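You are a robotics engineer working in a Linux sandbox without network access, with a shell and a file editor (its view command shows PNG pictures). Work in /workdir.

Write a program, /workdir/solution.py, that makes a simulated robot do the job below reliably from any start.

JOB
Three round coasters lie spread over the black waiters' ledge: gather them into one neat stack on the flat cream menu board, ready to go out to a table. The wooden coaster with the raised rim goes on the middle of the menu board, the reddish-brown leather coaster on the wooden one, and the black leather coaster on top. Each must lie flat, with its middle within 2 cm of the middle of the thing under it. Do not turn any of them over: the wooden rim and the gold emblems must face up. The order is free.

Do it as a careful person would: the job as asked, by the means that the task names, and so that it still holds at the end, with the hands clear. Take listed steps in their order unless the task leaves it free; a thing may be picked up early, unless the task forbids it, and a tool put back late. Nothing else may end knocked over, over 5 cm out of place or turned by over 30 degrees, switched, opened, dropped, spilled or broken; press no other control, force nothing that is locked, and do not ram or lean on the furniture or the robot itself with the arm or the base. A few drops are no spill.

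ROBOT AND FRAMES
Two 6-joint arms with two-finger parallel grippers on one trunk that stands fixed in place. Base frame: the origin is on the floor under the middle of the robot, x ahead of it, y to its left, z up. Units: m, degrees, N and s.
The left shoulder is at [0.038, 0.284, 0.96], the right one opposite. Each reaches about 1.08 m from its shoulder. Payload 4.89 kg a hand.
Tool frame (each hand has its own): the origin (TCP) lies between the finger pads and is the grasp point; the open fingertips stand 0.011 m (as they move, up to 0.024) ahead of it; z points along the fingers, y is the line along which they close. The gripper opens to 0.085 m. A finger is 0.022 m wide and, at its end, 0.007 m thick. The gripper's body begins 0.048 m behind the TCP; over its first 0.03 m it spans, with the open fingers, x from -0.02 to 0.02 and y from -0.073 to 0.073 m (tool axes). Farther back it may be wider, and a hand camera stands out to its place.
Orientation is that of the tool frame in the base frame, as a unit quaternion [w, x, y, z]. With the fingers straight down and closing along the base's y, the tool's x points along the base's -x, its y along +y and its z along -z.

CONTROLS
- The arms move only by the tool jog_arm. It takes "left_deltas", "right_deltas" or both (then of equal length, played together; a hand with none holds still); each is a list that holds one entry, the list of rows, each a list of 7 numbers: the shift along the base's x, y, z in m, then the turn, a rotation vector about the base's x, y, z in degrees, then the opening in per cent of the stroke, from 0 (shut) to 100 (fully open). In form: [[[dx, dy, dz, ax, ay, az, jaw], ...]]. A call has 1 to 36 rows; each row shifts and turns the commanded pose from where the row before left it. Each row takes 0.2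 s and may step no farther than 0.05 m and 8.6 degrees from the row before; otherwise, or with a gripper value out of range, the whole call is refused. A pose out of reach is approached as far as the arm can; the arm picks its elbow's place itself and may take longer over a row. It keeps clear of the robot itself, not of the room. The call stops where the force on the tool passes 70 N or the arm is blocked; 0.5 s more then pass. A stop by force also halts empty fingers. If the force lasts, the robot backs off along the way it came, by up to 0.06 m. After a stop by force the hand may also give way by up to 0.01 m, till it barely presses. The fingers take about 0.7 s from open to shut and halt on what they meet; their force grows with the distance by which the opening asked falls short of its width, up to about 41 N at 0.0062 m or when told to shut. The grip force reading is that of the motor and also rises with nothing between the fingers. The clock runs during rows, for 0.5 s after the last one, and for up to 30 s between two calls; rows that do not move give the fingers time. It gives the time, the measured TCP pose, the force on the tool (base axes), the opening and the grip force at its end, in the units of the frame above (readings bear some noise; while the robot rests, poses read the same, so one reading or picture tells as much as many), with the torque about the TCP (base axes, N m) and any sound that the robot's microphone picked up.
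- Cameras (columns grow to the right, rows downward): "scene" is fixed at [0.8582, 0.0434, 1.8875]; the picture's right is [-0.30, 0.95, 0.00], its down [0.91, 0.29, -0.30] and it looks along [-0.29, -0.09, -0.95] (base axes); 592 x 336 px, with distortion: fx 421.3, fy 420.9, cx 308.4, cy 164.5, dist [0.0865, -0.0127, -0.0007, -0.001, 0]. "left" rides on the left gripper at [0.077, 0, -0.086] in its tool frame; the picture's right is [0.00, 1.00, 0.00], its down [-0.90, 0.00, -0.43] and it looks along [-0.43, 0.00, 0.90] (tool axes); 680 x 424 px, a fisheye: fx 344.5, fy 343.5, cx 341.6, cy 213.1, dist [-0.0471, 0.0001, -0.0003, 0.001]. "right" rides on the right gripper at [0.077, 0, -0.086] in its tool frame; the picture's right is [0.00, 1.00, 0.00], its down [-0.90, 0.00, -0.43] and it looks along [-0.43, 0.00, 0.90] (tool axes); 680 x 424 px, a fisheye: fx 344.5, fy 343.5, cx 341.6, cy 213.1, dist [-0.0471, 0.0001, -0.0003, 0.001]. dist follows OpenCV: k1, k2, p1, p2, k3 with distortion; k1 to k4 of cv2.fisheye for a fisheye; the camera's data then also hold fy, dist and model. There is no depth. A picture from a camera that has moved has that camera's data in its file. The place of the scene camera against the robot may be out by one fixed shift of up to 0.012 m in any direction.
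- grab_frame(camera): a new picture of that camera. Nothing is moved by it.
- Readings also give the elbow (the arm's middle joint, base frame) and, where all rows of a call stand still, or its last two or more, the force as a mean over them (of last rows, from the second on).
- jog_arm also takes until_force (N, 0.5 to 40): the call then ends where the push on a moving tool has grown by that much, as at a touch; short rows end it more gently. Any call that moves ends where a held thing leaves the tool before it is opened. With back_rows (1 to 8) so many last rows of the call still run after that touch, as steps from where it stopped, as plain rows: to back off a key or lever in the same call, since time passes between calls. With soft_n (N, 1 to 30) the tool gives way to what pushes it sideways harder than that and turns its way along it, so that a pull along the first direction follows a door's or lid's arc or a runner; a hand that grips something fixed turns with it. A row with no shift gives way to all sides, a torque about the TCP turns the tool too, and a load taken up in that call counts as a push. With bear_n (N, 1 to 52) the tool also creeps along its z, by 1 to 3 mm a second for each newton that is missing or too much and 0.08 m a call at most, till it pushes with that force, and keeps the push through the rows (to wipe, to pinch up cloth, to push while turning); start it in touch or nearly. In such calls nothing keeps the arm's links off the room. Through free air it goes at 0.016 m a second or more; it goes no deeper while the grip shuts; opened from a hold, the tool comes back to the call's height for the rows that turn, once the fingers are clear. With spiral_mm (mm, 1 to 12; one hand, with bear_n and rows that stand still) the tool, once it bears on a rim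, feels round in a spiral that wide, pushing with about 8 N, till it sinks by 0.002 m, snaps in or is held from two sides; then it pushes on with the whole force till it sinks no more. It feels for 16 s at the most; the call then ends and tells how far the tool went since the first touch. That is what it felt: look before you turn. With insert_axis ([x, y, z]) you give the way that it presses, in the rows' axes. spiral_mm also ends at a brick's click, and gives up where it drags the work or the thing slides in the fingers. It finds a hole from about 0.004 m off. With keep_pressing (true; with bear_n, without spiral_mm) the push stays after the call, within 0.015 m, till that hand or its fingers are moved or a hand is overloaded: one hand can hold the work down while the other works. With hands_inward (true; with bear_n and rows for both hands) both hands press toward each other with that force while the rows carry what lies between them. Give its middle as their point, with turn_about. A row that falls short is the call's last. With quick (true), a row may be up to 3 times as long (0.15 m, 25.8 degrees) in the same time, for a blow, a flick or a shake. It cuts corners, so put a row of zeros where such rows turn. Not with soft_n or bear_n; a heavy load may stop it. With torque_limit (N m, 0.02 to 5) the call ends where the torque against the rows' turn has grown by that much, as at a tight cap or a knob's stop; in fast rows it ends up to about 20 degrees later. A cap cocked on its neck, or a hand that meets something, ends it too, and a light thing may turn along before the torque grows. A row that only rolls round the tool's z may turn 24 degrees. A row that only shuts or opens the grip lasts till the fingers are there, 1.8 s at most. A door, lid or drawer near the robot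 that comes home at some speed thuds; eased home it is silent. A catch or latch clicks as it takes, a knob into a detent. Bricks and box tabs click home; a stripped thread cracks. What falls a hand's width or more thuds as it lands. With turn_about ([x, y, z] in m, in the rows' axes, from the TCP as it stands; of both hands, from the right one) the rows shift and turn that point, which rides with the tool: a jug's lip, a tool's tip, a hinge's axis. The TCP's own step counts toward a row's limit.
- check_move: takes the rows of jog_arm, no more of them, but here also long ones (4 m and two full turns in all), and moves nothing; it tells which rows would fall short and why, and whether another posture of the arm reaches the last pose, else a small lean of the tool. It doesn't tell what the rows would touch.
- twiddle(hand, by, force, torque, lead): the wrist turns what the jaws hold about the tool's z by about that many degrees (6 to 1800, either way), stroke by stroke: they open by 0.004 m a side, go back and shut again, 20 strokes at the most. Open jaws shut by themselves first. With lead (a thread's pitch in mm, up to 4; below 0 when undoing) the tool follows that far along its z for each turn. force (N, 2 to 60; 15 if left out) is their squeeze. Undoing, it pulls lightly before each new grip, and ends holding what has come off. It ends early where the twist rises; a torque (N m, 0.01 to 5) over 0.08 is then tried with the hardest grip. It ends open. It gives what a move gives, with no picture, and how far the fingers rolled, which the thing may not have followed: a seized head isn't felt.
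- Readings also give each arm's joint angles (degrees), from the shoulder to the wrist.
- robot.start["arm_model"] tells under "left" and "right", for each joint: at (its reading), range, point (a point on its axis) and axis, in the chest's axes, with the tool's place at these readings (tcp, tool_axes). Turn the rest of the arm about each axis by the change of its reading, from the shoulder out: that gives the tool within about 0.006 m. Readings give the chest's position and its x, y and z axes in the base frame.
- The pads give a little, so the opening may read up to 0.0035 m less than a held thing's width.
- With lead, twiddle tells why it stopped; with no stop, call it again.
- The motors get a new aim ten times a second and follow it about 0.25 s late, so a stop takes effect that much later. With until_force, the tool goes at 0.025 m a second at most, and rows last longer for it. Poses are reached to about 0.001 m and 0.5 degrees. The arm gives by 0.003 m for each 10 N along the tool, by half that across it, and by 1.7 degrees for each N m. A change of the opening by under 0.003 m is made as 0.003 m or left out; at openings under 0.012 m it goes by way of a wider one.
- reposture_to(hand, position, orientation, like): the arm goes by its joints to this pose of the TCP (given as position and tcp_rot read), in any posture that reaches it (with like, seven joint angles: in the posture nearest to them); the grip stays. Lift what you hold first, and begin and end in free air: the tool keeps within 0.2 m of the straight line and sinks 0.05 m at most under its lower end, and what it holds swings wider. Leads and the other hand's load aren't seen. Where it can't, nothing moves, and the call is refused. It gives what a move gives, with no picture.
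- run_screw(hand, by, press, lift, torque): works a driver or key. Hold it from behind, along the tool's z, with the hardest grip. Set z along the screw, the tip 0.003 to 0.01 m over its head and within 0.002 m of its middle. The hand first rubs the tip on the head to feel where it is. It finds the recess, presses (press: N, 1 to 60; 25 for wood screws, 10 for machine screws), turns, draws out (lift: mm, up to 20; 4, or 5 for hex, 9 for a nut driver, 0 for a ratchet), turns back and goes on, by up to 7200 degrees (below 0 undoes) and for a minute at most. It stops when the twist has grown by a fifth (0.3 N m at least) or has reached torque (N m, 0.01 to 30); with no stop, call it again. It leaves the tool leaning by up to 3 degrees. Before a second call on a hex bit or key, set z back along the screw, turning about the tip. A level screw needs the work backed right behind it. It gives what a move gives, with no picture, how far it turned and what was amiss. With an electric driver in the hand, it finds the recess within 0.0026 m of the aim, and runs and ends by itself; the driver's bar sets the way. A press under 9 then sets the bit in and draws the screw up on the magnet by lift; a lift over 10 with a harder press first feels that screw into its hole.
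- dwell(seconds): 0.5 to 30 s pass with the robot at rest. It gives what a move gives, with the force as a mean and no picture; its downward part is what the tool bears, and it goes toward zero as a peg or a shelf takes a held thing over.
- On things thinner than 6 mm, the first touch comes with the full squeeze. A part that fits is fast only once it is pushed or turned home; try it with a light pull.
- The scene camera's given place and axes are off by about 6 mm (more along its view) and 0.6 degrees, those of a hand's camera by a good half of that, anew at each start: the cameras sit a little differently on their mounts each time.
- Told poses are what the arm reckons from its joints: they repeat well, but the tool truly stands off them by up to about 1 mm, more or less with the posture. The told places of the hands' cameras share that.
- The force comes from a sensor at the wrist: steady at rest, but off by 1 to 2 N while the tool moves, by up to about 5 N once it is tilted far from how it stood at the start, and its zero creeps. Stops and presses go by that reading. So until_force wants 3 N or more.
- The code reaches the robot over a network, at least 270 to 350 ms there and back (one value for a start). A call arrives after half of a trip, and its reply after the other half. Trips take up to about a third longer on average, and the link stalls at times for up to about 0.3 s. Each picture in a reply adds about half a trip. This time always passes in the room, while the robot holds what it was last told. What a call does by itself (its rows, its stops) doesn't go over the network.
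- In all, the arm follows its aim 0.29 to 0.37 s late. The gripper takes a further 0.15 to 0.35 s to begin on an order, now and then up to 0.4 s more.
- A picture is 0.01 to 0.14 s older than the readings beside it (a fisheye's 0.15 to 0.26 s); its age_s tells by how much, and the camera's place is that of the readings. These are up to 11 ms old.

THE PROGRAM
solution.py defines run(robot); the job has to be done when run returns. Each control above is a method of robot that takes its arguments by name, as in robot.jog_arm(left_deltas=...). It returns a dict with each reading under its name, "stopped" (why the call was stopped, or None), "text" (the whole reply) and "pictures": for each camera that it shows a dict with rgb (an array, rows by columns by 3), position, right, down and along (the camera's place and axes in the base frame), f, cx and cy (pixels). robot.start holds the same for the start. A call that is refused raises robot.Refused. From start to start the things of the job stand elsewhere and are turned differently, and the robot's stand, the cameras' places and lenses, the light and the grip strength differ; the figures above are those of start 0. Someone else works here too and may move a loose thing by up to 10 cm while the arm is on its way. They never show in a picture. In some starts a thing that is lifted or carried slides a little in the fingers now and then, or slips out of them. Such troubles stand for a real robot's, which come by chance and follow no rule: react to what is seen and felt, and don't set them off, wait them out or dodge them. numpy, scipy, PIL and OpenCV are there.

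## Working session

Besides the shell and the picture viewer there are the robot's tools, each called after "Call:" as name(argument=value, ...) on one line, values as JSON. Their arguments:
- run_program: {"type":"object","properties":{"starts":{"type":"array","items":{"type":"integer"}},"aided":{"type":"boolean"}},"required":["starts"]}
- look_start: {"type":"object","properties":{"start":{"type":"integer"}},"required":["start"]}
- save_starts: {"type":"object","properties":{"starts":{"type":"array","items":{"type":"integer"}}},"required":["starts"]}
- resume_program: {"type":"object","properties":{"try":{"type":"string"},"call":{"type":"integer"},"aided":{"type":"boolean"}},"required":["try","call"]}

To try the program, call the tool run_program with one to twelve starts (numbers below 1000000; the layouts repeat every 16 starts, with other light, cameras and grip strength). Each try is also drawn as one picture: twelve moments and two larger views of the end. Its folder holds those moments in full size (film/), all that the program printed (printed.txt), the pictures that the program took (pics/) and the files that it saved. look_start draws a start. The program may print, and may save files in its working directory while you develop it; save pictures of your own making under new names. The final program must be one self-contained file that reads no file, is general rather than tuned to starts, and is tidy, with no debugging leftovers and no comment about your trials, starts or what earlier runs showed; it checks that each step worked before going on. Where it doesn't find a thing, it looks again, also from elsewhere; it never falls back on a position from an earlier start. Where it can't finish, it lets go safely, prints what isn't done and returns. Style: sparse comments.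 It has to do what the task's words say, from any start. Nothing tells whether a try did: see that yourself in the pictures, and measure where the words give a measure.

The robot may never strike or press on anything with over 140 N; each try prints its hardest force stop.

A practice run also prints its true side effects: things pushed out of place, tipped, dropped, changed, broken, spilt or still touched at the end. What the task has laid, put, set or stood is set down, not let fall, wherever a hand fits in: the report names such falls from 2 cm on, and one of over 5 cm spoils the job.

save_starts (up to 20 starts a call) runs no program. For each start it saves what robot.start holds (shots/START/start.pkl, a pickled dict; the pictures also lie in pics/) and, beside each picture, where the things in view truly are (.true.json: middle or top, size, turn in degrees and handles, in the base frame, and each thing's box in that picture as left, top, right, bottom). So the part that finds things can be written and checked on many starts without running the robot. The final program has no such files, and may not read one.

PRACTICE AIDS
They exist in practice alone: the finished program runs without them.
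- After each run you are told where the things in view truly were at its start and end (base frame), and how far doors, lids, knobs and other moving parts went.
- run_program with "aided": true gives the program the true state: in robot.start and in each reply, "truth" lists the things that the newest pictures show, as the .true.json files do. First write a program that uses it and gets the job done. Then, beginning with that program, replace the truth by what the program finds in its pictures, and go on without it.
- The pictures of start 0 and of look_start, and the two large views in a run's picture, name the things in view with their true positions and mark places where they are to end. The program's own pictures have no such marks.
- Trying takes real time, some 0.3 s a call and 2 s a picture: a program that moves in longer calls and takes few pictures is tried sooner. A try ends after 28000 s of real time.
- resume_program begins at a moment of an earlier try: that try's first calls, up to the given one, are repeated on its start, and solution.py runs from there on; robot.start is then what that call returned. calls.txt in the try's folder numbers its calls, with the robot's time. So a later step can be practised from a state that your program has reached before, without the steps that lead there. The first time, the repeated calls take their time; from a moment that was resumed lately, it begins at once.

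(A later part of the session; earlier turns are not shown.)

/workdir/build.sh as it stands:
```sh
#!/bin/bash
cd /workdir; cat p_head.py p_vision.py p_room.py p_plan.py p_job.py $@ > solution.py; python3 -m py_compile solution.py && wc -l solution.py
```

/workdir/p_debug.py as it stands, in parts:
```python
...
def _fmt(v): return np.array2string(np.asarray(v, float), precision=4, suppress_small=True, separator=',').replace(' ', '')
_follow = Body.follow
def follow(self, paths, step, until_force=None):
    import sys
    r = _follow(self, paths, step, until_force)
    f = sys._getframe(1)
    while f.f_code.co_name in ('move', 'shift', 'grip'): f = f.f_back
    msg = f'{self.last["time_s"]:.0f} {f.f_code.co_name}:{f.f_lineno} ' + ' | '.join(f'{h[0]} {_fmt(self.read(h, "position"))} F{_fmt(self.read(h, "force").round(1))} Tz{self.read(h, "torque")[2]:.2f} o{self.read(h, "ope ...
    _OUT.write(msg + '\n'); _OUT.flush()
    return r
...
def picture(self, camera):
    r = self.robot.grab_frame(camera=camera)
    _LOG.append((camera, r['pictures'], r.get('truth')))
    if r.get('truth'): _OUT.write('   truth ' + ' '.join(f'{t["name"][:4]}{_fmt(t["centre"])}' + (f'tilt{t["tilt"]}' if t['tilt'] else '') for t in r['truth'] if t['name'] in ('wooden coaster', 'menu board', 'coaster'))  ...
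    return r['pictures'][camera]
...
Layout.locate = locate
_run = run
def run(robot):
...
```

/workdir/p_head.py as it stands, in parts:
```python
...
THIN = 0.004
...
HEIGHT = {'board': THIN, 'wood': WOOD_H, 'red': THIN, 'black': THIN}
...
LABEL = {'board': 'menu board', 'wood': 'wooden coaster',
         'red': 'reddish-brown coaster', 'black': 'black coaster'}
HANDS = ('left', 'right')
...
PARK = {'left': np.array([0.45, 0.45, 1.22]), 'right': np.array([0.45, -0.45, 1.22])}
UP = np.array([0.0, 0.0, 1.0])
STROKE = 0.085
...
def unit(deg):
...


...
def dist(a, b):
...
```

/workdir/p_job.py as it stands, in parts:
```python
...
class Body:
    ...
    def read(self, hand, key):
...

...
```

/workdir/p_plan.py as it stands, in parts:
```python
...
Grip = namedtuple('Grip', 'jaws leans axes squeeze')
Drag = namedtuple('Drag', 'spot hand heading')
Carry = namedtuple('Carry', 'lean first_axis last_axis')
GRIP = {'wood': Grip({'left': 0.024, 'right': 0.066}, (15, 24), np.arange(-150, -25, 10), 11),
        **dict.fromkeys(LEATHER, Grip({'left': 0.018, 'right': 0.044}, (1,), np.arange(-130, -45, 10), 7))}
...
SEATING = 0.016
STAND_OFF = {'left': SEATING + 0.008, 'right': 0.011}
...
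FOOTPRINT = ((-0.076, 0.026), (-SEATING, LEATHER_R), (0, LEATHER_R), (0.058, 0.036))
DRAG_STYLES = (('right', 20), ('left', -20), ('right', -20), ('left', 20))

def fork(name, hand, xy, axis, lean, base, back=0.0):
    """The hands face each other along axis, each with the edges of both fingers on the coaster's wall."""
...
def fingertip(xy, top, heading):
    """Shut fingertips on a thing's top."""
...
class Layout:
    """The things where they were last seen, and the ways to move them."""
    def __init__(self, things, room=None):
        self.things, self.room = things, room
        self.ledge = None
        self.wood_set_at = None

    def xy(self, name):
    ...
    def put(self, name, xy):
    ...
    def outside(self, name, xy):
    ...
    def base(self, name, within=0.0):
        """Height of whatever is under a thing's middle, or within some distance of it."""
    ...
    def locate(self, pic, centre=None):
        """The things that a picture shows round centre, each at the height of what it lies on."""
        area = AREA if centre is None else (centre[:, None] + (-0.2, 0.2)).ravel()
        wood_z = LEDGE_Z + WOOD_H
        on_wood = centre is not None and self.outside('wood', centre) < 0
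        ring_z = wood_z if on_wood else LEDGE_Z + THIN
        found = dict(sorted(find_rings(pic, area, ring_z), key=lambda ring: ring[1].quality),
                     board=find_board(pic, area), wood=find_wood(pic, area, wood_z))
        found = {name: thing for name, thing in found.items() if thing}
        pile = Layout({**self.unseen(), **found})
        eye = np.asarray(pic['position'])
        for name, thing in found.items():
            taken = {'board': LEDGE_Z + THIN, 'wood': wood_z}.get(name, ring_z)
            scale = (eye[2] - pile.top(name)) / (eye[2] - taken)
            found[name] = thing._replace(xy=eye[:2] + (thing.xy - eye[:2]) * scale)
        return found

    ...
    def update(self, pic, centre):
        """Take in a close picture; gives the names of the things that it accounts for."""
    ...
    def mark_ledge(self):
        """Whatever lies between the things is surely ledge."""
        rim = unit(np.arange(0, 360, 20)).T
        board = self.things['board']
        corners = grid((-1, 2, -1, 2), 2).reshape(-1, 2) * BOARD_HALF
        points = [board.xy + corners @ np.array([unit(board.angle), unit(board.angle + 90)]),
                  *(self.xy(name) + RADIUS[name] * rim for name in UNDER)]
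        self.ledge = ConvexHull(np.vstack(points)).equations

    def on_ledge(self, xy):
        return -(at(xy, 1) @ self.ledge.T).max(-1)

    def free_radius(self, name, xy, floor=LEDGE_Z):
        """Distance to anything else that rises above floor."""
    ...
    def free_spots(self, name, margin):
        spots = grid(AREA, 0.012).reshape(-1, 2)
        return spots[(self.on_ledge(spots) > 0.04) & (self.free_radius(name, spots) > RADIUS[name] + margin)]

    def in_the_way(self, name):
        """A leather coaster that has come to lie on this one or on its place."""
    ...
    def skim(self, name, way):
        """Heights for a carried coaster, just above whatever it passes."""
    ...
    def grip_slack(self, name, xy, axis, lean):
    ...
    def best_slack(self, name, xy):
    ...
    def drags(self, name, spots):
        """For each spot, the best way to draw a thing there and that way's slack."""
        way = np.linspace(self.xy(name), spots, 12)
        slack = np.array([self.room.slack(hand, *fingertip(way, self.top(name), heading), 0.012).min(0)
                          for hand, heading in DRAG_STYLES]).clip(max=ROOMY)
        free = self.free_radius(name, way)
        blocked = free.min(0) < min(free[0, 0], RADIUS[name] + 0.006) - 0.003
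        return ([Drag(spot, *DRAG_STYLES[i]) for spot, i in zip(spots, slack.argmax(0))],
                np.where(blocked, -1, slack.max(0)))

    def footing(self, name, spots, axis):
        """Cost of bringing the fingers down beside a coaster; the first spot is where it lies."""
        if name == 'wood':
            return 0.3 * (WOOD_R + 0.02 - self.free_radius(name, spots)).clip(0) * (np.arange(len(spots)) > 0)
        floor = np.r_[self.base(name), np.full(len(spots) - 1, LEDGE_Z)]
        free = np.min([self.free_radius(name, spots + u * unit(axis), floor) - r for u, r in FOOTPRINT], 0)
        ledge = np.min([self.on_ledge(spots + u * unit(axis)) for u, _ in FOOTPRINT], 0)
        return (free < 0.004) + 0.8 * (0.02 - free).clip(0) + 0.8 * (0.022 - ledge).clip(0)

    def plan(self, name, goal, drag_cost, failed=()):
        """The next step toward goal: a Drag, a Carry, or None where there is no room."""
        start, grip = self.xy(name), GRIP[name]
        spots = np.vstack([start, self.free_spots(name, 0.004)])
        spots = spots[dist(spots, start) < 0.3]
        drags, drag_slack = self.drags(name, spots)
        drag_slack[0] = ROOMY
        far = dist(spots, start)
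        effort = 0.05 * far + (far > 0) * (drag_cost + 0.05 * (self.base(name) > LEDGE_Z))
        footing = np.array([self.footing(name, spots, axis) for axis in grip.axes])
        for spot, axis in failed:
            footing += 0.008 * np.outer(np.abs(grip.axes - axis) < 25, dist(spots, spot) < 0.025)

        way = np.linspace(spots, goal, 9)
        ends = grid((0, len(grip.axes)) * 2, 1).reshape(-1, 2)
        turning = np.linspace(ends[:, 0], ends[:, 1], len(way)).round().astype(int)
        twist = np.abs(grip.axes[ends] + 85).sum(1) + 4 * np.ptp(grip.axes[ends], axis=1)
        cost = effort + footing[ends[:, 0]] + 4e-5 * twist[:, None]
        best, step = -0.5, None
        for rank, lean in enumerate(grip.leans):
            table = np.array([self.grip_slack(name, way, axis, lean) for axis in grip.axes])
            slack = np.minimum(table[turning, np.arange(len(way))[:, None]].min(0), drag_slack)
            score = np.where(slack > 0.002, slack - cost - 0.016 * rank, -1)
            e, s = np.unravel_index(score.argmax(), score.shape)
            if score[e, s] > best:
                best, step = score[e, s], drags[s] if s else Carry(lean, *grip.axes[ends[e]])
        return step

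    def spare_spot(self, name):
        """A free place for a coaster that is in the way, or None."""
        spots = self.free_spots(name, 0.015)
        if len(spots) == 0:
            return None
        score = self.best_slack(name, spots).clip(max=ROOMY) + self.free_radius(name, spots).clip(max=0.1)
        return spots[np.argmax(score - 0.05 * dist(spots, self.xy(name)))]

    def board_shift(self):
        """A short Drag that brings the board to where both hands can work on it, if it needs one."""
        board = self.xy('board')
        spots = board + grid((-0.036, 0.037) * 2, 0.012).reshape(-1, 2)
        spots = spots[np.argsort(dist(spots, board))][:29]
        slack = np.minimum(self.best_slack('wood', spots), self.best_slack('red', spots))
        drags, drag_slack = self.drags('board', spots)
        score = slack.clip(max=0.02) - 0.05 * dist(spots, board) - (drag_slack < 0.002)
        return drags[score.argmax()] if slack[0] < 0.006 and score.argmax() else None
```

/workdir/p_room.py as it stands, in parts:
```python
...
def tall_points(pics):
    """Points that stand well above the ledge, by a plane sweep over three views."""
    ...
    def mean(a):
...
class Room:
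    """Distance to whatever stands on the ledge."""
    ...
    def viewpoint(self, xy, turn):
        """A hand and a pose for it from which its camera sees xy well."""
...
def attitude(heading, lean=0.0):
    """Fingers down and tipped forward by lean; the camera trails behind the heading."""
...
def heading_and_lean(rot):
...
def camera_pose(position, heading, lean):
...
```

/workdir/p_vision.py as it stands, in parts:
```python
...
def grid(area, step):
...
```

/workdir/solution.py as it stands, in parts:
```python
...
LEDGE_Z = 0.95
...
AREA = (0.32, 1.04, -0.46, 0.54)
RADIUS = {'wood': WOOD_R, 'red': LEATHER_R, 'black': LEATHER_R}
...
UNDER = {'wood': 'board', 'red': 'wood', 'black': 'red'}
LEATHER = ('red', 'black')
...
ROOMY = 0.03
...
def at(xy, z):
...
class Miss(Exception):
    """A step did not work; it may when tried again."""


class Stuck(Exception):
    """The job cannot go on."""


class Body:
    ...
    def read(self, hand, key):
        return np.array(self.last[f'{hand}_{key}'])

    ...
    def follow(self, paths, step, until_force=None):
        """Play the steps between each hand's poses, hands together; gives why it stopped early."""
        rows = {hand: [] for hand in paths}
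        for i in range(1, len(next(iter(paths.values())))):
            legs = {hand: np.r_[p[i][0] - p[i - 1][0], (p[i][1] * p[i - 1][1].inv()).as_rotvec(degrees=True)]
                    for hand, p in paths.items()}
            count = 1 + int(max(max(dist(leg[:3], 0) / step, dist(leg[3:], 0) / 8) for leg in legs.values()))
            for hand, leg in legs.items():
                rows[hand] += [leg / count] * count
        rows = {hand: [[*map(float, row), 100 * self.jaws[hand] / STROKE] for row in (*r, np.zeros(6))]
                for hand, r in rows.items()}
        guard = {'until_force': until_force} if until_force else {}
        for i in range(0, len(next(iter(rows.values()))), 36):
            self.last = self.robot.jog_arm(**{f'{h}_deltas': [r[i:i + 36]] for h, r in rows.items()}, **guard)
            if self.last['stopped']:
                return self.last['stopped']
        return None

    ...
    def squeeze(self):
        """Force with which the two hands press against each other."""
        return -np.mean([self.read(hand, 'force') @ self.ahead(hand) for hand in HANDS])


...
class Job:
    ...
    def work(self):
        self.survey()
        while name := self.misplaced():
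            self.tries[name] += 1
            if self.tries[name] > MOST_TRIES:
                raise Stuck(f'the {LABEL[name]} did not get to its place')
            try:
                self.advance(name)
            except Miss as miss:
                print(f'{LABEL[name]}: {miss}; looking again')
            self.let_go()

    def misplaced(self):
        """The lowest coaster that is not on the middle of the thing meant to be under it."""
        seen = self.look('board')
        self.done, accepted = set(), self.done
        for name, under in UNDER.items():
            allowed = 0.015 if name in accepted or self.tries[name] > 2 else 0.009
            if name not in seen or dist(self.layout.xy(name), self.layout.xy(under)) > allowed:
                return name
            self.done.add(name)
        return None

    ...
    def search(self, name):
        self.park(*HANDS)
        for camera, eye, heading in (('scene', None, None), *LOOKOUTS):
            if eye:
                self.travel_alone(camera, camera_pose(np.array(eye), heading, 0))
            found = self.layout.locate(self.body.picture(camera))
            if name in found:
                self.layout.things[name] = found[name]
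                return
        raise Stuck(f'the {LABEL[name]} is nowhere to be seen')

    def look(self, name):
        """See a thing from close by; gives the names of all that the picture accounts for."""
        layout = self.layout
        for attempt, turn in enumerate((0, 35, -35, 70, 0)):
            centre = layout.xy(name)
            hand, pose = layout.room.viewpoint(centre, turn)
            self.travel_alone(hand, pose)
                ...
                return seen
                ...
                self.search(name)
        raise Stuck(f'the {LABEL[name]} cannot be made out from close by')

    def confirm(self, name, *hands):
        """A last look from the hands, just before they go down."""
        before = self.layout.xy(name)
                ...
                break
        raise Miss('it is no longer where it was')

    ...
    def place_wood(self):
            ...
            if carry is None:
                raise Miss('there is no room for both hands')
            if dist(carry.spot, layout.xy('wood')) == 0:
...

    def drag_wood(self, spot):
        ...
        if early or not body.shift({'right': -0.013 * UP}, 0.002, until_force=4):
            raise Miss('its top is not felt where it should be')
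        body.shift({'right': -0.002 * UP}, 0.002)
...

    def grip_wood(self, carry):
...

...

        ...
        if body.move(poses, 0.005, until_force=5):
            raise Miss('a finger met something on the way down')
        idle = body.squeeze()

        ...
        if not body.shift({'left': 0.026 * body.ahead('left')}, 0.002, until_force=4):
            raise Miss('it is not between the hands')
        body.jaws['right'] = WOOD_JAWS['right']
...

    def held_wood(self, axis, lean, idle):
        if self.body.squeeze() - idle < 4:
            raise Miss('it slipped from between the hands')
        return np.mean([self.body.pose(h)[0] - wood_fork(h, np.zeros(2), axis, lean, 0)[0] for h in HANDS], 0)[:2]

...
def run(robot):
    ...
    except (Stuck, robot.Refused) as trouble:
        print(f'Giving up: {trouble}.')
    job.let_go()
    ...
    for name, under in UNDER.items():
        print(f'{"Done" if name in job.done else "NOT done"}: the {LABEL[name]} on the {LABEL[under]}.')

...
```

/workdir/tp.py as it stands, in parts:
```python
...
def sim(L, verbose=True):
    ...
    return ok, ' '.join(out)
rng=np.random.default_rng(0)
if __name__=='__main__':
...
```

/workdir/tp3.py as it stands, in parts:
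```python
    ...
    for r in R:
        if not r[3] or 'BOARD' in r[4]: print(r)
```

```bash
cd /workdir && python3 - <<'E'
s=open('p_plan.py').read()
s=s.replace('''        self.ledge = None
''','''        self.ledge, self.voids = None, []
''')
s=s.replace('''        self.ledge = ConvexHull(np.vstack(points)).equations

    def on_ledge(self, xy):
        return -(at(xy, 1) @ self.ledge.T).max(-1)
''','''        self.ledge = ConvexHull(np.vstack(points), incremental=True)

    def on_ledge(self, xy):
        """How far inside the known part of the ledge a point lies."""
        return -(at(xy, 1) @ self.ledge.equations.T).max(-1)

    def beyond(self, xy):
        """A point a little farther out from the known ledge than xy."""
        sides = self.ledge.equations
        return xy + 0.05 * sides[np.argmax(sides @ at(xy, 1)), :2]
''')
s=s.replace('''        spots = grid(AREA, 0.012).reshape(-1, 2)
        return spots[(self.on_ledge(spots) > 0.04) & (self.free_radius(name, spots) > RADIUS[name] + margin)]
''','''        """Empty places on the known ledge or not far off it."""
        spots = grid(AREA, 0.012).reshape(-1, 2)
        inside = self.on_ledge(spots)
        hopeful = np.all([inside > -0.05, *(dist(spots, void) > 0.08 for void in self.voids)], 0)
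        return spots[((inside > SURE) | hopeful) & (self.free_radius(name, spots) > RADIUS[name] + margin)]
''')
s=s.replace('''DRAG_STYLES =''','''# A coaster is only moved to places this far inside the part of the ledge that is known.
SURE = 0.035
DRAG_STYLES =''')
s=s.replace('''        return (free < 0.004) + 0.8''','''        return (free < np.where(np.arange(len(spots)), 0.01, 0.003)) + 0.8''')
s=s.replace('''        effort = 0.05 * far + (far > 0) * (drag_cost + 0.05 * (self.base(name) > LEDGE_Z))
''','''        doubts = 0.04 * (self.on_ledge(spots) < SURE) + 0.05 * (self.base(name) > LEDGE_Z)
        effort = 0.05 * far + (far > 0) * (drag_cost + doubts)
''')
s=s.replace('''        spots = self.free_spots(name, 0.015)
        if len(spots) == 0:
            return None
        score = self.best_slack(name, spots).clip(max=ROOMY) + self.free_radius(name, spots).clip(max=0.1)
        return spots[np.argmax(score - 0.05 * dist(spots, self.xy(name)))]
''','''        spots = self.free_spots(name, 0.004)
        score = (self.best_slack(name, spots).clip(max=ROOMY) + self.free_radius(name, spots).clip(max=0.1)
                 - 0.05 * dist(spots, self.xy(name)) - (self.on_ledge(spots) < SURE))
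        return spots[score.argmax()]

    def clearing(self, name):
        """A Drag that takes a leather coaster on the ledge farther from this one, or None."""
        best, step = 0.02, None
        for other in set(LEATHER) - {name}:
            if self.base(other) == LEDGE_Z:
                spots = np.vstack([self.xy(other), self.free_spots(other, 0.015)])
                drags, slack = self.drags(other, spots)
                apart = dist(spots, self.xy(name)).clip(max=0.25)
                gain = apart - apart[0] - 0.2 * dist(spots, spots[0]) - (slack < 0.005)
                gain -= 0.05 * (self.on_ledge(spots) < SURE)
                if gain.max() > best:
                    best, step = gain.max(), drags[gain.argmax()]
        return step
''')
s=s.replace('"""A free place for a coaster that is in the way, or None."""','"""A free place for a coaster that is in the way."""')
s=s.replace('''grid((-0.036, 0.037) * 2, 0.012).reshape(-1, 2)
        spots = spots[np.argsort(dist(spots, board))][:29]''','''grid((-0.04, 0.041) * 2, 0.01).reshape(-1, 2)
        spots = spots[np.argsort(dist(spots, board))][:49]''')
open('p_plan.py','w').write(s)
s=open('tp.py').read()
s=s[:s.index('def sim')]+'''def sim(L, T=None):
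    out=[]; ok=True
    T=T or dict(L.things)
    e1=min(T[m].xy@unit(45)-RADIUS[m] for m in T)-0.02; e2=min(T[m].xy@unit(-45)-RADIUS[m] for m in T)-0.02
    d=L.board_shift()
    if d: out.append(f'BOARD{(d.spot-L.xy("board")).round(3)}'); L.put('board', d.spot)
    for n in UNDER:
        c=0.006
        for k in range(9):
            p=L.plan(n, L.xy(UNDER[n]), c); m=n
            if isinstance(p, Carry): break
            if p is None:
                p=L.clearing(n); m='black' if n=='red' else 'red'
                if p is None: break
                m=[o for o in LEATHER if o!=n and L.base(o)==LEDGE_Z][-1]; out.append('CLEAR')
            if L.on_ledge(p.spot)<SURE:
                q=L.beyond(p.spot)
                if q@unit(45)>e1 and q@unit(-45)>e2: L.ledge.add_points([q]); out.append('P+')
                else: L.voids.append(q); out.append('P-')
                continue
            out.append(f'{m[0]}>{p.hand[0]}{p.heading} {dist(p.spot,L.xy(m)):.2f}'); L.put(m,p.spot+rng.normal(0,0.003,2)); c+=0.015
        if not isinstance(p, Carry): out.append(n+' NONE'); ok=False
        else:
            led=min(L.on_ledge(L.xy(n)+u*unit(p.first_axis)) for u,_ in FOOTPRINT)
            out.append(f'{n[0]}{tuple(map(int,p))}'+(f'L{led*1000:.0f}' if n!='wood' else ''))
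        L.put(n, L.xy(UNDER[n])); L.things[n]=L.things[n]._replace(quality=1+(n=='black'))
    return ok, ' '.join(out)
'''+s[s.index('rng=np.random.default_rng(0)'):]
open('tp.py','w').write(s)
s=open('tp3.py').read()
s=s.replace("*sim(L)","*sim(L,T)").replace("if not r[3] or 'BOARD' in r[4]","if not r[3] or 'P' in r[4] or 'CLEAR' in r[4]")
open('tp3.py','w').write(s)
E
python3 tp.py; time python3 tp3.py
```

```text
0 w(15, -60, -60) r>r20 0.03 r(1, -120, -120)L23 b>r20 0.06 b(1, -90, -90)L29 1.2s
1 w>r20 0.09 w(15, -80, -80) r>r20 0.06 r(1, -70, -80)L25 b>r20 0.06 b(1, -90, -90)L27 1.6s
2 w>r20 0.07 w(15, -80, -80) r>r20 0.14 r(1, -130, -130)L19 b>r20 0.07 b(1, -80, -80)L23 1.5s
3 w>r20 0.03 w(15, -70, -70) r>r20 0.05 r(1, -120, -120)L22 b>r20 0.05 b(1, -80, -80)L17 1.3s
4 w>r20 0.12 w(15, -80, -100) r>r20 0.08 r(1, -100, -100)L30 b>r20 0.09 b(1, -110, -100)L28 1.6s
5 w(15, -80, -80) r(1, -130, -130)L40 b>l-20 0.13 b(1, -120, -120)L49 0.9s
6 w(15, -70, -70) r(1, -120, -120)L-9 b>l-20 0.05 b(1, -130, -130)L-5 0.8s
7 w>r20 0.08 w(15, -90, -110) r>r20 0.04 r(1, -110, -110)L29 b>l-20 0.07 b(1, -110, -110)L23 2.0s
8 w>r20 0.07 w(15, -60, -80) r>r20 0.04 r(1, -100, -100)L28 b>l-20 0.10 b(1, -90, -90)L27 1.6s
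9 w>r20 0.03 w(15, -70, -70) r>r20 0.03 r(1, -90, -90)L24 b>l-20 0.09 b(1, -90, -90)L36 1.7s
10 w>r20 0.03 w(15, -60, -60) r>r20 0.06 r(1, -70, -70)L21 b>r20 0.06 b(1, -70, -70)L25 1.1s
11 w>r20 0.02 w(15, -50, -50) r>r20 0.01 r(1, -130, -130)L-3 b>r20 0.07 b(1, -60, -60)L32 1.1s
12 w>r20 0.09 w(15, -70, -80) r(1, -90, -90)L26 b>l-20 0.11 b(1, -90, -90)L25 1.4s
13 w>r20 0.08 w(15, -70, -70) r(1, -120, -120)L-5 b>r20 0.05 b(1, -130, -130)L28 1.4s
14 w>r20 0.11 w(15, -70, -70) r(1, -130, -130)L26 b>l-20 0.14 b(1, -100, -100)L29 1.5s
15 w(15, -70, -70) r>r20 0.04 r(1, -120, -120)L22 b>l-20 0.25 b(1, -130, -130)L8 1.1s
640 fail 6 board shifts 10 lean24 10
(2, 'board', array([ 0.66, -0.02]), True, 'w>r20 0.07 w(15, -80, -80) P+ r>r20 0.08 r>r20 0.15 r(1, -90, -90)L70 b>r20 0.07 b(1, -80, -80)L24')
(4, 'board', array([0.9 , 0.06]), False, 'BOARD[-0.04  0.  ] w>r20 0.08 w(24, -90, -100) red NONE black NONE')
(4, 'board', array([0.9 , 0.05]), False, 'BOARD[-0.04  0.  ] w>r20 0.11 w(15, -90, -100) red NONE black NONE')
(4, 'board', array([0.91, 0.03]), False, 'BOARD[-0.04  0.  ] wood NONE red NONE black NONE')
(5, 'board', array([0.72, 0.04]), False, 'w(15, -80, -80) P- CLEAR P- red NONE b>l-20 0.10 b(1, -130, -130)L27')
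(5, 'board', array([0.71, 0.07]), False, 'w(15, -80, -80) P- CLEAR P- red NONE P- black NONE')
(5, 'board', array([0.65, 0.1 ]), True, 'w(15, -80, -80) P+ r>r20 0.12 r(1, -100, -100)L26 b>l-20 0.27 b(1, -90, -90)L40')
(6, 'board', array([0.82, 0.06]), True, 'w(15, -70, -90) r>r20 0.06 r(1, -120, -120)L24 P+ b>l-20 0.13 b>r20 0.05 b(1, -120, -120)L29')
(6, 'board', array([0.74, 0.09]), True, 'w(15, -70, -70) r(1, -120, -120)L-9 P+ b>l-20 0.17 b>r20 0.09 b(1, -120, -120)L24')
(6, 'board', array([0.75, 0.09]), True, 'w(15, -70, -70) r>r20 0.03 r(1, -80, -80)L3 P+ b>l-20 0.16 b>r20 0.08 b(1, -120, -120)L24')
(6, 'board', array([0.82, 0.08]), True, 'w(15, -70, -90) r>r20 0.06 r(1, -120, -120)L23 P+ b>l-20 0.11 b>r20 0.06 b(1, -120, -120)L29')
(10, 'black', array([0.65, 0.2 ]), True, 'w>r20 0.03 w(15, -60, -60) P+ r>r20 0.07 r(1, -100, -100)L21 b(1, -60, -60)L15')
(11, 'black', array([0.58, 0.19]), True, 'w>r20 0.02 w(15, -50, -50) P+ P- P- P- P- CLEAR P+ CLEAR b>r20 0.16 r(1, -130, -130)L-8 b>r20 0.07 b(1, -90, -90)L29')
(11, 'black', array([0.56, 0.18]), True, 'w>r20 0.02 w(15, -50, -50) P+ r>r20 0.03 r(1, -110, -110)L-15 b>r20 0.15 b(1, -60, -60)L34')
(13, 'board', array([0.73, 0.07]), True, 'w>r20 0.11 w(15, -80, -80) r>r20 0.05 r(1, -80, -80)L25 P+ b>r20 0.16 b>r20 0.08 b(1, -90, -90)L34')
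(13, 'board', array([0.7 , 0.08]), True, 'w>r20 0.08 w(15, -70, -70) r>r20 0.05 r(1, -80, -80)L13 P+ b>r20 0.06 b(1, -130, -130)L-43')
(13, 'board', array([0.72, 0.06]), True, 'w>r20 0.08 w(15, -70, -70) r>r20 0.05 r(1, -80, -80)L24 P+ b>r20 0.17 b>r20 0.09 b(1, -90, -90)L29')
(14, 'board', array([ 0.76, -0.09]), True, 'P- P+ w>r20 0.06 w(24, -70, -70) r(1, -120, -110)L34 b>l-20 0.14 b(1, -100, -100)L23')
(15, 'board', array([0.74, 0.12]), False, 'w(15, -70, -80) r>r20 0.04 r(1, -110, -110)L22 P- black NONE')
(15, 'board', array([0.72, 0.09]), True, 'w(15, -70, -70) r>r20 0.04 r(1, -120, -120)L21 P+ b>l-20 0.17 b(1, -130, -130)L11')
(15, 'black', array([0.9 , 0.36]), True, 'w(15, -70, -70) r>r20 0.04 r(1, -130, -130)L27 P+ b>l-20 0.30 b(1, -130, -130)L26')
real	7m36.223s
user	14m40.954s
sys	0m4.861s
```

```bash
cd /workdir && python3 - <<'E'
s=open('p_plan.py').read()
s=s.replace("namedtuple('Drag', 'spot hand heading')","namedtuple('Drag', 'name spot hand heading')")
s=s.replace("[Drag(spot, *DRAG_STYLES[i])","[Drag(name, spot, *DRAG_STYLES[i])")
s=s.replace('''        for other in set(LEATHER) - {name}:
            if self.base(other) == LEDGE_Z:''','''        for other in LEATHER:
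            if other != name and self.base(other) == LEDGE_Z:''')
open('p_plan.py','w').write(s)
E
cat > p_job.py <<'E'
# ---------------------------------------------------------------- motion

class Miss(Exception):
    """A step did not work; it may when tried again."""


class Stuck(Exception):
    """The job cannot go on."""


class Body:
    def __init__(self, robot):
        self.robot, self.last = robot, robot.start
        self.jaws = dict.fromkeys(HANDS, STROKE)

    def read(self, hand, key):
        return np.array(self.last[f'{hand}_{key}'])

    def pose(self, hand):
        w, *xyz = self.read(hand, 'tcp_rot')
        return self.read(hand, 'position'), Rotation.from_quat([*xyz, w])

    def height(self, hand):
        return self.read(hand, 'position')[2]

    def picture(self, camera):
        return self.robot.grab_frame(camera=camera)['pictures'][camera]

    def follow(self, paths, step, **options):
        """Play the steps between each hand's poses, hands together; gives why it stopped early."""
        rows = {hand: [] for hand in paths}
        for i in range(1, len(next(iter(paths.values())))):
            legs = {hand: np.r_[p[i][0] - p[i - 1][0], (p[i][1] * p[i - 1][1].inv()).as_rotvec(degrees=True)]
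                    for hand, p in paths.items()}
            count = 1 + int(max(max(dist(leg[:3], 0) / step, dist(leg[3:], 0) / 8) for leg in legs.values()))
            for hand, leg in legs.items():
                rows[hand] += [leg / count] * count
        rows = {hand: [[*map(float, row), 100 * self.jaws[hand] / STROKE] for row in (*r, np.zeros(6))]
                for hand, r in rows.items()}
        for i in range(0, len(next(iter(rows.values()))), 36):
            self.last = self.robot.jog_arm(**{f'{h}_deltas': [r[i:i + 36]] for h, r in rows.items()}, **options)
            if self.last['stopped']:
                return self.last['stopped']
        return None

    def move(self, poses, step, **options):
        return self.follow({hand: [self.pose(hand), pose] for hand, pose in poses.items()}, step, **options)

    def shift(self, shifts, step, **options):
        still = Rotation.identity()
        return self.follow({hand: [(np.zeros(3), still), (d, still)] for hand, d in shifts.items()},
                           step, **options)

    def grip(self, widths):
        self.jaws.update(widths)
        self.shift({hand: np.zeros(3) for hand in widths}, 1)

    def feel_down(self, hand, level):
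        """Lower a hand till it touches; gives by how much above level it did."""
        touched = self.shift({hand: (level - 0.009 - self.height(hand)) * UP}, 0.002, until_force=4)
        return self.height(hand) - level if touched else -np.inf

    def ahead(self, hand):
        return at(unit(heading_and_lean(self.pose(hand)[1])[0]), 0)

    def squeeze(self):
        """Force with which the two hands press against each other."""
        return -np.mean([self.read(hand, 'force') @ self.ahead(hand) for hand in HANDS])


# ---------------------------------------------------------------- the job

LOOKOUTS = (('left', (0.46, 0.20, 1.37), -20), ('right', (0.50, -0.20, 1.37), 10),
            ('left', (0.32, 0.12, 1.30), -10), ('left', (0.62, 0.34, 1.37), -40),
            ('right', (0.62, -0.32, 1.37), 30), ('right', (0.42, -0.06, 1.30), 30))
MOST_TRIES = 10
GIVE = 0.0006  # m by which the two arms together yield to each newton of squeeze


def other_hand(hand):
    return HANDS[1 - HANDS.index(hand)]


class Job:
    def __init__(self, robot):
        self.body = Body(robot)
        self.layout = Layout({}, Room(np.zeros((0, 3))))
        self.holding = False
        self.idle_squeeze = 0.0
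        self.height_error = dict.fromkeys(HANDS, 0.0)
        self.scene_error = {}
        self.board_shifted = False
        self.tries = Counter()
        self.grips_tried = {name: [] for name in UNDER}
        self.done = set()

    def work(self):
        self.survey()
        while name := self.misplaced():
            self.tries[name] += 1
            if self.tries[name] > MOST_TRIES:
                raise Stuck(f'the {LABEL[name]} did not get to its place')
            try:
                self.advance(name)
            except Miss as miss:
                print(f'{LABEL[name]}: {miss}; looking again')
            self.let_go()

    def misplaced(self):
        """The lowest coaster that is not on the middle of the thing meant to be under it."""
        layout = self.layout
        seen = self.look('board')
        overhead = layout.locate(self.body.picture('scene'), layout.xy('board'))
        for name in overhead.keys() & seen:
            self.scene_error[name] = overhead[name].xy - layout.xy(name)
        self.done, accepted = set(), self.done
        for name, under in UNDER.items():
            allowed = 0.014 if name in accepted or self.tries[name] > 3 else 0.01
            if name not in seen or dist(layout.xy(name), layout.xy(under)) > allowed:
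                return name
            self.done.add(name)
        return None

    def advance(self, name):
        layout = self.layout
        if name == 'wood' and not self.board_shifted and layout.outside('board', layout.xy('wood')) > 0:
            if shift := layout.board_shift():
                self.board_shifted = True
                return self.drag(shift)
        self.look(name)
        if other := layout.in_the_way(name):
            self.look(other)
            return self.transfer(other, None)
        return self.transfer(name, UNDER[name])

    def transfer(self, name, onto):
        """Put a coaster onto another thing or, with none given, out of the way."""
        layout, drag_cost = self.layout, 0.006
        for _ in range(6):
            goal = layout.xy(onto) if onto else layout.spare_spot(name)
            step = layout.plan(name, goal, drag_cost, self.grips_tried[name]) or layout.clearing(name)
            if step is None:
                break
            if isinstance(step, Carry):
                self.grips_tried[name].append((layout.xy(name), step.first_axis))
                self.clamp(name, step)
                return self.carry(name, step, goal, onto)
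            if layout.on_ledge(step.spot) < SURE:
                self.probe(step)
                continue
            self.drag(step)
            self.look(step.name)
            drag_cost += 0.015
        raise Miss('there is no room for both hands')

    # -- getting about and looking

    def travel(self, hand, pose):
        body = self.body
        start = body.pose(hand)
        if dist(start[0], pose[0]) > 0.003 or (start[1].inv() * pose[1]).magnitude() > 0.02:
            route = self.layout.room.route(hand, start, pose, body.pose(other_hand(hand)))
            return not body.follow({hand: [start, *route]}, 0.045) and dist(body.pose(hand)[0], pose[0]) < 0.01
        return True

    def park(self, *hands):
        for hand in hands:
            self.travel(hand, (PARK[hand], attitude(0)))

    def travel_alone(self, hand, pose):
        self.park(other_hand(hand))
        return self.travel(hand, pose)

    def survey(self):
        layout, pictures = self.layout, self.body.robot.start['pictures']
        for camera in ('scene', *HANDS):
            layout.things.update(layout.locate(pictures[camera]))
        for name in LABEL:
            if name not in layout.things:
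                self.search(name)
        layout.mark_ledge()
        wood, board = layout.xy('wood'), layout.xy('board')
        eye = np.array([max(wood[0], board[0]) - 0.22, (wood[1] + board[1]) / 2 - 0.08, 1.38])
        views = []
        for side in (0, 0.04, 0.08):
            self.travel_alone('right', camera_pose(eye + (0, side, 0), 10, 22))
            views.append(self.body.picture('right'))
        layout.room = Room(tall_points(views))

    def search(self, name):
        self.park(*HANDS)
        for camera, eye, heading in (('scene', None, None), *LOOKOUTS):
            if eye:
                self.travel_alone(camera, camera_pose(np.array(eye), heading, 0))
            found = self.layout.locate(self.body.picture(camera))
            if name in found:
                self.layout.things[name] = found[name]
                return
        raise Stuck(f'the {LABEL[name]} is nowhere to be seen')

    def look(self, name):
        """See a thing from close by; gives the names of all that the picture accounts for."""
        layout = self.layout
        for attempt, turn in enumerate((0, 35, -35, 70, 0)):
            centre = layout.xy(name)
            hand, pose = layout.room.viewpoint(centre, turn)
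            self.travel_alone(hand, pose)
            seen = layout.update(self.body.picture(hand), centre)
            if name in seen and dist(layout.xy(name), centre) < 0.06:
                return seen
            if name not in seen and attempt % 2 == 1:
                self.search(name)
        raise Stuck(f'the {LABEL[name]} cannot be made out from close by')

    def confirm(self, name, *hands):
        """A last look from the hands, just before they go down."""
        layout = self.layout
        before = layout.xy(name)
        places = [layout.xy(name) for hand in hands if name in layout.update(self.body.picture(hand), before)]
        if not places or dist(places, before).max() > 0.015:
            raise Miss('it is no longer where it was')
        layout.put(name, np.mean(places, 0))

    def drift(self, name):
        """How far the scene camera shows that a thing has been moved since it was seen from close by."""
        layout = self.layout
        now = layout.locate(self.body.picture('scene'), layout.xy(name))
        if name in now and name in self.scene_error:
            moved = now[name].xy - self.scene_error[name] - layout.xy(name)
            if dist(moved, 0) > 0.012:
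                return moved
        return np.zeros(2)

    def let_go(self):
        """Lower what is held till it rests, then back away, rise and open."""
        body = self.body
        if self.holding:
            drop = min(map(body.height, HANDS)) - LEDGE_Z - 0.01
            body.shift(dict.fromkeys(HANDS, -drop * UP), 0.002, until_force=3.5)
            self.holding = False
        low = [h for h in HANDS if body.height(h) < LEDGE_Z + 0.075]
        if low:
            body.shift({h: 0.002 * UP - 0.01 * body.ahead(h) for h in low}, 0.003)
            body.shift({h: (LEDGE_Z + 0.08 - body.height(h)) * UP for h in low}, 0.02)
        body.grip(dict.fromkeys(HANDS, STROKE))

    # -- one fingertip

    def probe(self, drag):
        """Feel whether the ledge goes on beyond a spot."""
        body, layout = self.body, self.layout
        point = layout.beyond(drag.spot)
        felt = False
        if self.travel_alone(drag.hand, fingertip(point, LEDGE_Z + 0.05, drag.heading)):
            body.grip({drag.hand: 0})
            felt = abs(body.feel_down(drag.hand, fingertip(point, LEDGE_Z, 0)[0][2])) < 0.006
            self.let_go()
        if felt:
            layout.ledge.add_points([point])
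        else:
            layout.voids.append(point)

    def drag(self, drag):
        body, layout = self.body, self.layout
        name, spot, hand, heading = drag
        top, highest = layout.top(name), layout.base(name, RADIUS[name]) + HEIGHT[name]
        if not self.travel_alone(hand, fingertip(layout.xy(name) - 0.03 * unit(heading), top + 0.06, heading)):
            raise Miss('the hand does not get there')
        self.confirm(name, hand)
        body.grip({hand: 0})
        here = layout.xy(name)
        early = body.move({hand: fingertip(here, highest + 0.008, heading)}, 0.01, until_force=5)
        if early or body.feel_down(hand, fingertip(here, top, heading)[0][2]) < -0.002:
            raise Miss('its top is not felt where it should be')
        body.shift({hand: -0.0018 * UP}, 0.002)
        if highest > top + THIN:
            body.shift({hand: at(spot - here, 0)}, 0.002, bear_n=5)
        else:
            body.shift({hand: at(spot - here, 0)}, 0.007, until_force=14)
        body.shift({hand: 0.012 * UP}, 0.004)
        layout.put(name, spot)
        self.let_go()

    # -- both hands

    def clamp(self, name, carry):
        body, layout = self.body, self.layout
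        grip, base = GRIP[name], layout.base(name)

        def beside(hand, height):
            return fork(name, hand, layout.xy(name), carry.first_axis, carry.lean, base + height, STAND_OFF[hand])

        if not all(self.travel(hand, beside(hand, 0.055)) for hand in ('right', 'left')):
            raise Miss('the hands do not get there')
        self.confirm(name, *HANDS)
        body.grip(grip.jaws)
        body.move({h: beside(h, 0.03) for h in HANDS}, 0.015, until_force=5)
        if body.move({h: beside(h, 0 if name == 'wood' else 0.006) for h in HANDS}, 0.005, until_force=5):
            raise Miss('a finger met something on the way down')
        if name in LEATHER:
            for hand in HANDS:
                self.touch_down(hand, beside(hand, 0)[0][2], base == LEDGE_Z)
        self.idle_squeeze = body.squeeze()

        if body.shift({'right': (STAND_OFF['right'] + SEATING) * body.ahead('right')}, 0.003, until_force=12):
            raise Miss('it does not slide')
        gap = self.between(name, carry.first_axis, carry.lean)[1]
        jammed = body.shift({'left': (gap + 0.0055) * body.ahead('left')}, 0.002, until_force=18)
        if jammed or self.squeeze() < 2:
            raise Miss('it is not between the hands')
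        if self.squeeze() < grip.squeeze - 1.5:
            more = GIVE * (grip.squeeze - self.squeeze()) / 2
            body.shift({h: more * body.ahead(h) for h in HANDS}, 0.002)
        self.holding = True

    def touch_down(self, hand, level, on_ledge):
        """Bring the fingertips level with a leather coaster's underside."""
        body = self.body
        if not on_ledge:
            body.shift({hand: (level + self.height_error[hand] + 0.0007 - body.height(hand)) * UP}, 0.002)
            return
        error = body.feel_down(hand, level)
        if abs(error) > 0.0028:
            raise Miss('the ledge beside it is not felt where it should be')
        self.height_error[hand] = error
        body.shift({hand: 0.0002 * UP}, 0.002)

    def squeeze(self):
        return self.body.squeeze() - self.idle_squeeze

    def between(self, name, axis, lean):
        """Middle of the space between the hands, and by how much it is wider than the coaster."""
        left, right = (self.body.pose(h)[0][:2] - fork(name, h, np.zeros(2), axis, lean, 0)[0][:2] for h in HANDS)
        return (left + right) / 2, (right - left) @ unit(axis)

    def carry(self, name, carry, goal, onto):
        body, layout = self.body, self.layout
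        lean, axis, last_axis = carry
        z, back = layout.base(name), -GIVE * GRIP[name].squeeze / 2

        def play(stations, step):
            stopped = body.follow({h: [fork(name, h, xy, a, lean, z, back) for xy, a, z in stations] for h in HANDS},
                                  step)
            layout.put(name, self.between(name, stations[-1][1], lean)[0])
            if stopped or self.squeeze() < 0.35 * GRIP[name].squeeze:
                raise Miss('it slipped from between the hands')
            return stations[-1]

        here = self.between(name, axis, lean)[0]
        station = play([(here, axis, z), (here, axis, layout.skim(name, here))], 0.004)
        target = goal
        for short in (0.17, 0, 0, 0):
            here, axis = layout.xy(name), station[1]
            count = int(max(dist(here, target) / 0.012, abs(last_axis - axis) / 3)) + 2
            way = np.linspace(here, target, count)
            stations = [s for s in zip(way, np.linspace(axis, last_axis, count), layout.skim(name, way))
                        if dist(s[0], target) >= short]
            if stations:
                station = play([(here, axis, station[2]), *stations], 0.013)
            if onto:
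                lowest = 'board' if name == 'wood' else 'wood'
                moved = self.drift(lowest)
                for rider in {lowest, onto}:
                    layout.put(rider, layout.xy(rider) + moved)
                target = layout.xy(onto)
                if moved.any() and layout.grip_slack(name, target, last_axis, lean) < 0.002:
                    raise Miss(f'the {LABEL[onto]} has been moved')
            if dist(layout.xy(name), target) < 0.003:
                break
        if name == 'wood':
            layout.wood_set_at = layout.xy(name)


def run(robot):
    job = Job(robot)
    try:
        job.work()
    except (Stuck, robot.Refused) as trouble:
        print(f'Giving up: {trouble}.')
    job.let_go()
    job.park(*HANDS)
    for name, under in UNDER.items():
        print(f'{"Done" if name in job.done else "NOT done"}: the {LABEL[name]} on the {LABEL[under]}.')
E
python3 - <<'E'
s=open('/workdir/p_debug.py').read()
s=s.replace("def follow(self, paths, step, until_force=None):","def follow(self, paths, step, **kw):").replace("_follow(self, paths, step, until_force)","_follow(self, paths, step, **kw)").replace("('move', 'shift', 'grip')","('move', 'shift', 'grip', 'feel_down', '<genexpr>')")
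s=s.replace("_run = run","""_plan = Layout.plan
def plan(self, name, *a):
    r = _plan(self, name, *a)
    _OUT.write(f'   PLAN {name} at {_fmt(self.xy(name))} {r}\\n')
    return r
Layout.plan = plan
_run = run""")
open('/workdir/p_debug.py','w').write(s)
E
./build.sh p_debug.py
```

```text
1066 solution.py
```

Call:
run_program(starts=[5,13], aided=true)

```text
start 5: the program ran to its end; ended at 473 s after 198 calls; force stops 0; side effects: none; picture: runs/019_start5/film.png
truly, at the start (base frame, m): wooden coaster middle [0.811, -0.121, 0.958], turned -106.0 degrees; menu board middle [0.668, 0.039, 0.952], turned 45.0 degrees; coaster middle [0.747, 0.177, 0.952], turned -26.0 degrees; coaster middle [0.78, 0.322, 0.952], turned -128.0 degrees
truly, at the end (base frame, m): wooden coaster middle [0.67, 0.038, 0.962], turned -104.0 degrees; menu board middle [0.668, 0.039, 0.952], turned 45.0 degrees; coaster middle [0.671, 0.038, 0.973], turned -27.0 degrees; coaster middle [0.67, 0.037, 0.977], turned -128.0 degrees
reddish-brown coaster: the hands do not get there; looking again
reddish-brown coaster: the hands do not get there; looking again
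black coaster: the hands do not get there; looking again
black coaster: the hands do not get there; looking again
black coaster: the hands do not get there; looking again
Done: the wooden coaster on the menu board.
Done: the reddish-brown coaster on the wooden coaster.
Done: the black coaster on the reddish-brown coaster.

start 13: the program ran to its end; ended at 312 s after 133 calls; force stops 0; side effects: none; picture: runs/019_start13/film.png
truly, at the start (base frame, m): wooden coaster middle [0.882, -0.227, 0.958], turned 100.0 degrees; menu board middle [0.655, 0.007, 0.952], turned -101.0 degrees; coaster middle [0.509, 0.127, 0.952], turned 118.0 degrees; coaster middle [0.745, 0.2, 0.952], turned -14.0 degrees
truly, at the end (base frame, m): wooden coaster middle [0.657, 0.009, 0.962], turned 100.0 degrees; menu board middle [0.655, 0.007, 0.952], turned -101.0 degrees; coaster middle [0.656, 0.01, 0.973], turned 116.0 degrees; coaster middle [0.656, 0.011, 0.977], turned -14.0 degrees
black coaster: the hands do not get there; looking again
Done: the wooden coaster on the menu board.
Done: the reddish-brown coaster on the wooden coaster.
Done: the black coaster on the reddish-brown coaster.
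```

```bash
cd /workdir && grep -n -A4 "PLAN.*Carry" runs/019_start5/trace.txt | cut -c1-210 | head -60; grep -n -A4 "PLAN.*Carry" runs/019_start13/trace.txt | cut -c1-210
```

```text
21:   PLAN wood at [0.8087,-0.1236] Carry(lean=15, first_axis=np.int64(-80), last_axis=np.int64(-80))
22-37 travel:806 r [0.8226,-0.1993,1.0309] F[-0.9,-0.7,-0.1] Tz-0.03 o0.0852 g0.0
23-42 travel:806 l [0.7918,-0.0252,1.0366] F[-0.6,0.5,0.7] Tz0.07 o0.0852 g0.1
24-   truth wood[0.811,-0.121,0.958] menu[0.668,0.039,0.952] coas[0.747,0.177,0.952] coas[0.78,0.322,0.952]
25-   pic6 left wood[0.812,-0.129]q0.85
--
54:   PLAN red at [0.7493,0.1766] Carry(lean=1, first_axis=np.int64(-130), last_axis=np.int64(-130))
55-93 travel:806 r [0.6935,0.0905,1.0403] F[-1.5,-8.2,0.7] Tz0.13 o0.0852 g0.0
56-94 let_go:888 l [0.6939,0.1906,1.1332] F[0.4,7.1,-0.1] Tz-0.03 o0.0844 g0.0 | r [0.694,0.0896,1.04] F[-1.5,-7.5,0.6] Tz0.13 o0.0852 g0.0
57-100 travel:806 r [0.4492,-0.4488,1.2202] F[-0.5,0.6,-0.3] Tz0.01 o0.0852 g0.1
58-103 travel:806 l [0.6234,0.0667,1.1343] F[0.1,0.3,0.3] Tz0.02 o0.0852 g0.2
--
67:   PLAN red at [0.7494,0.1768] Carry(lean=1, first_axis=np.int64(-130), last_axis=np.int64(-130))
68-115 travel:806 r [0.6927,0.0916,1.0392] F[-2.6,-6.2,1.] Tz0.09 o0.0852 g0.0
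69-116 let_go:888 l [0.7003,0.1962,1.133] F[1.7,6.4,-0.8] Tz0.09 o0.0844 g0.0 | r [0.6923,0.0912,1.0392] F[-2.3,-6.1,1.] Tz0.09 o0.0852 g0.1
70-122 travel:806 r [0.4501,-0.4494,1.2191] F[-0.7,0.5,0.] Tz0.00 o0.0852 g0.1
71-124 travel:806 l [0.6236,0.0667,1.1339] F[0.1,-0.2,0.5] Tz0.03 o0.0852 g0.0
--
98:   PLAN red at [0.7324,0.1904] Carry(lean=1, first_axis=np.int64(-80), last_axis=np.int64(-80))
99-177 travel:806 r [0.7401,0.1221,1.0275] F[-0.8,-0.2,0.6] Tz0.00 o0.0852 g0.0
100-181 travel:806 l [0.7183,0.2708,1.0288] F[-0.6,-0.3,0.5] Tz0.02 o0.0852 g0.0
101-   truth wood[0.67,0.037,0.962] menu[0.668,0.039,0.952] coas[0.73,0.19,0.952] coas[0.78,0.322,0.952]
102-   pic21 left red[0.73,0.188]q1.00 black[0.781,0.319]q1.00
--
151:   PLAN black at [0.7129,0.2118] Carry(lean=1, first_axis=np.int64(-120), last_axis=np.int64(-120))
152-269 travel:806 r [0.6698,0.1261,1.037] F[0.3,-4.1,0.3] Tz0.04 o0.0852 g0.0
153-270 let_go:888 l [0.6647,0.2294,1.1344] F[-0.8,3.4,0.2] Tz-0.08 o0.0848 g0.0 | r [0.6696,0.1261,1.037] F[-0.2,-4.,0.] Tz0.02 o0.0852 g0.1
154-276 travel:806 r [0.4481,-0.4499,1.2202] F[-0.4,0.6,-0.4] Tz-0.01 o0.0852 g0.0
155-278 travel:806 l [0.6241,0.0661,1.1339] F[-0.2,0.2,0.5] Tz0.02 o0.0852 g0.0
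--
163:   PLAN black at [0.7132,0.2118] Carry(lean=1, first_axis=np.int64(-120), last_axis=np.int64(-120))
164-289 travel:806 r [0.6701,0.1269,1.0356] F[0.5,-1.6,-0.5] Tz0.00 o0.0852 g0.0
165-290 let_go:888 l [0.6628,0.2285,1.1336] F[-0.7,0.9,0.6] Tz-0.04 o0.0852 g0.1 | r [0.67,0.1267,1.0357] F[0.6,-1.5,-0.4] Tz0.00 o0.0852 g0.0
166-297 travel:806 r [0.45,-0.4503,1.2206] F[-0.5,0.6,-0.4] Tz-0.01 o0.0852 g0.1
167-299 travel:806 l [0.6243,0.0659,1.1341] F[-0.1,-0.1,0.7] Tz0.01 o0.0852 g0.0
--
193:   PLAN black at [0.7449,0.2027] Carry(lean=1, first_axis=np.int64(-130), last_axis=np.int64(-130))
194-350 travel:806 r [0.6883,0.1151,1.0406] F[-2.8,-7.2,1.] Tz0.10 o0.0852 g0.1
195-352 let_go:888 l [0.6897,0.2183,1.1335] F[1.5,6.9,0.] Tz0.05 o0.0844 g0.0 | r [0.6883,0.1151,1.0406] F[-2.8,-8.2,0.9] Tz0.11 o0.0852 g0.0
196-358 travel:806 r [0.4491,-0.4492,1.22] F[-0.7,0.5,-0.2] Tz0.01 o0.0852 g0.1
197-360 travel:806 l [0.6242,0.0664,1.1339] F[0.3,0.3,0.4] Tz0.02 o0.0852 g0.0
--
224:   PLAN black at [0.7204,0.2034] Carry(lean=1, first_axis=np.int64(-90), last_axis=np.int64(-90))
225-413 travel:806 r [0.7201,0.1401,1.0263] F[-1.1,0.6,-0.5] Tz0.00 o0.0852 g0.0
226-418 travel:806 l [0.7208,0.285,1.0297] F[-0.2,-0.4,0.6] Tz0.03 o0.0852 g0.1
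227-   truth wood[0.67,0.038,0.962] menu[0.668,0.039,0.952] coas[0.671,0.038,0.973] coas[0.718,0.203,0.952]
228-   pic43 left black[0.717,0.2]q1.00
37:   PLAN wood at [0.8149,-0.201] Carry(lean=15, first_axis=np.int64(-60), last_axis=np.int64(-60))
38-69 travel:806 r [0.8529,-0.268,1.0311] F[-0.4,-1.4,-0.3] Tz-0.05 o0.0853 g0.0
39-75 travel:806 l [0.7645,-0.1137,1.0356] F[0.1,0.7,1.6] Tz-0.02 o0.0853 g0.1
40-   truth wood[0.817,-0.199,0.958] menu[0.655,0.007,0.952] coas[0.509,0.127,0.952] coas[0.745,0.2,0.952]
41-   pic8 left wood[0.821,-0.198]q0.93
--
70:   PLAN red at [0.5103,0.13] Carry(lean=1, first_axis=np.int64(-120), last_axis=np.int64(-120))
71-126 travel:806 r [0.4777,0.074,1.0273] F[-0.1,-1.,-0.3] Tz-0.01 o0.0853 g0.1
72-131 travel:806 l [0.5514,0.2002,1.0284] F[-0.6,-0.2,0.6] Tz0.02 o0.0853 g0.1
73-   truth wood[0.657,0.009,0.962] menu[0.655,0.007,0.952] coas[0.509,0.127,0.952] coas[0.745,0.2,0.952]
74-   pic15 left red[0.514,0.128]q1.00
--
124:   PLAN black at [0.7258,0.1651] Carry(lean=1, first_axis=np.int64(-130), last_axis=np.int64(-130))
125-230 travel:806 r [0.6706,0.0811,1.0411] F[-1.9,-10.5,1.7] Tz0.10 o0.0853 g0.1
126-232 let_go:888 l [0.68,0.1853,1.133] F[2.4,8.3,-1.3] Tz0.08 o0.084 g0.0 | r [0.6705,0.0809,1.0413] F[-2.4,-9.5,1.6] Tz0.12 o0.0853 g0.1
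127-237 travel:806 r [0.4494,-0.45,1.2183] F[0.2,-1.1,-0.3] Tz-0.01 o0.0853 g0.0
128-240 travel:806 l [0.6104,0.038,1.1348] F[-0.4,0.,0.6] Tz0.02 o0.0853 g0.1
--
137:   PLAN black at [0.7256,0.165] Carry(lean=1, first_axis=np.int64(-100), last_axis=np.int64(-100))
138-252 travel:806 r [0.7134,0.1024,1.0262] F[-0.4,-1.3,-0.8] Tz0.00 o0.0853 g0.1
139-257 travel:806 l [0.7399,0.2452,1.0287] F[-0.5,-0.4,0.4] Tz0.02 o0.0853 g0.1
140-   truth wood[0.657,0.009,0.962] menu[0.655,0.007,0.952] coas[0.656,0.01,0.973] coas[0.725,0.163,0.952]
141-   pic27 left black[0.729,0.165]q1.00
```

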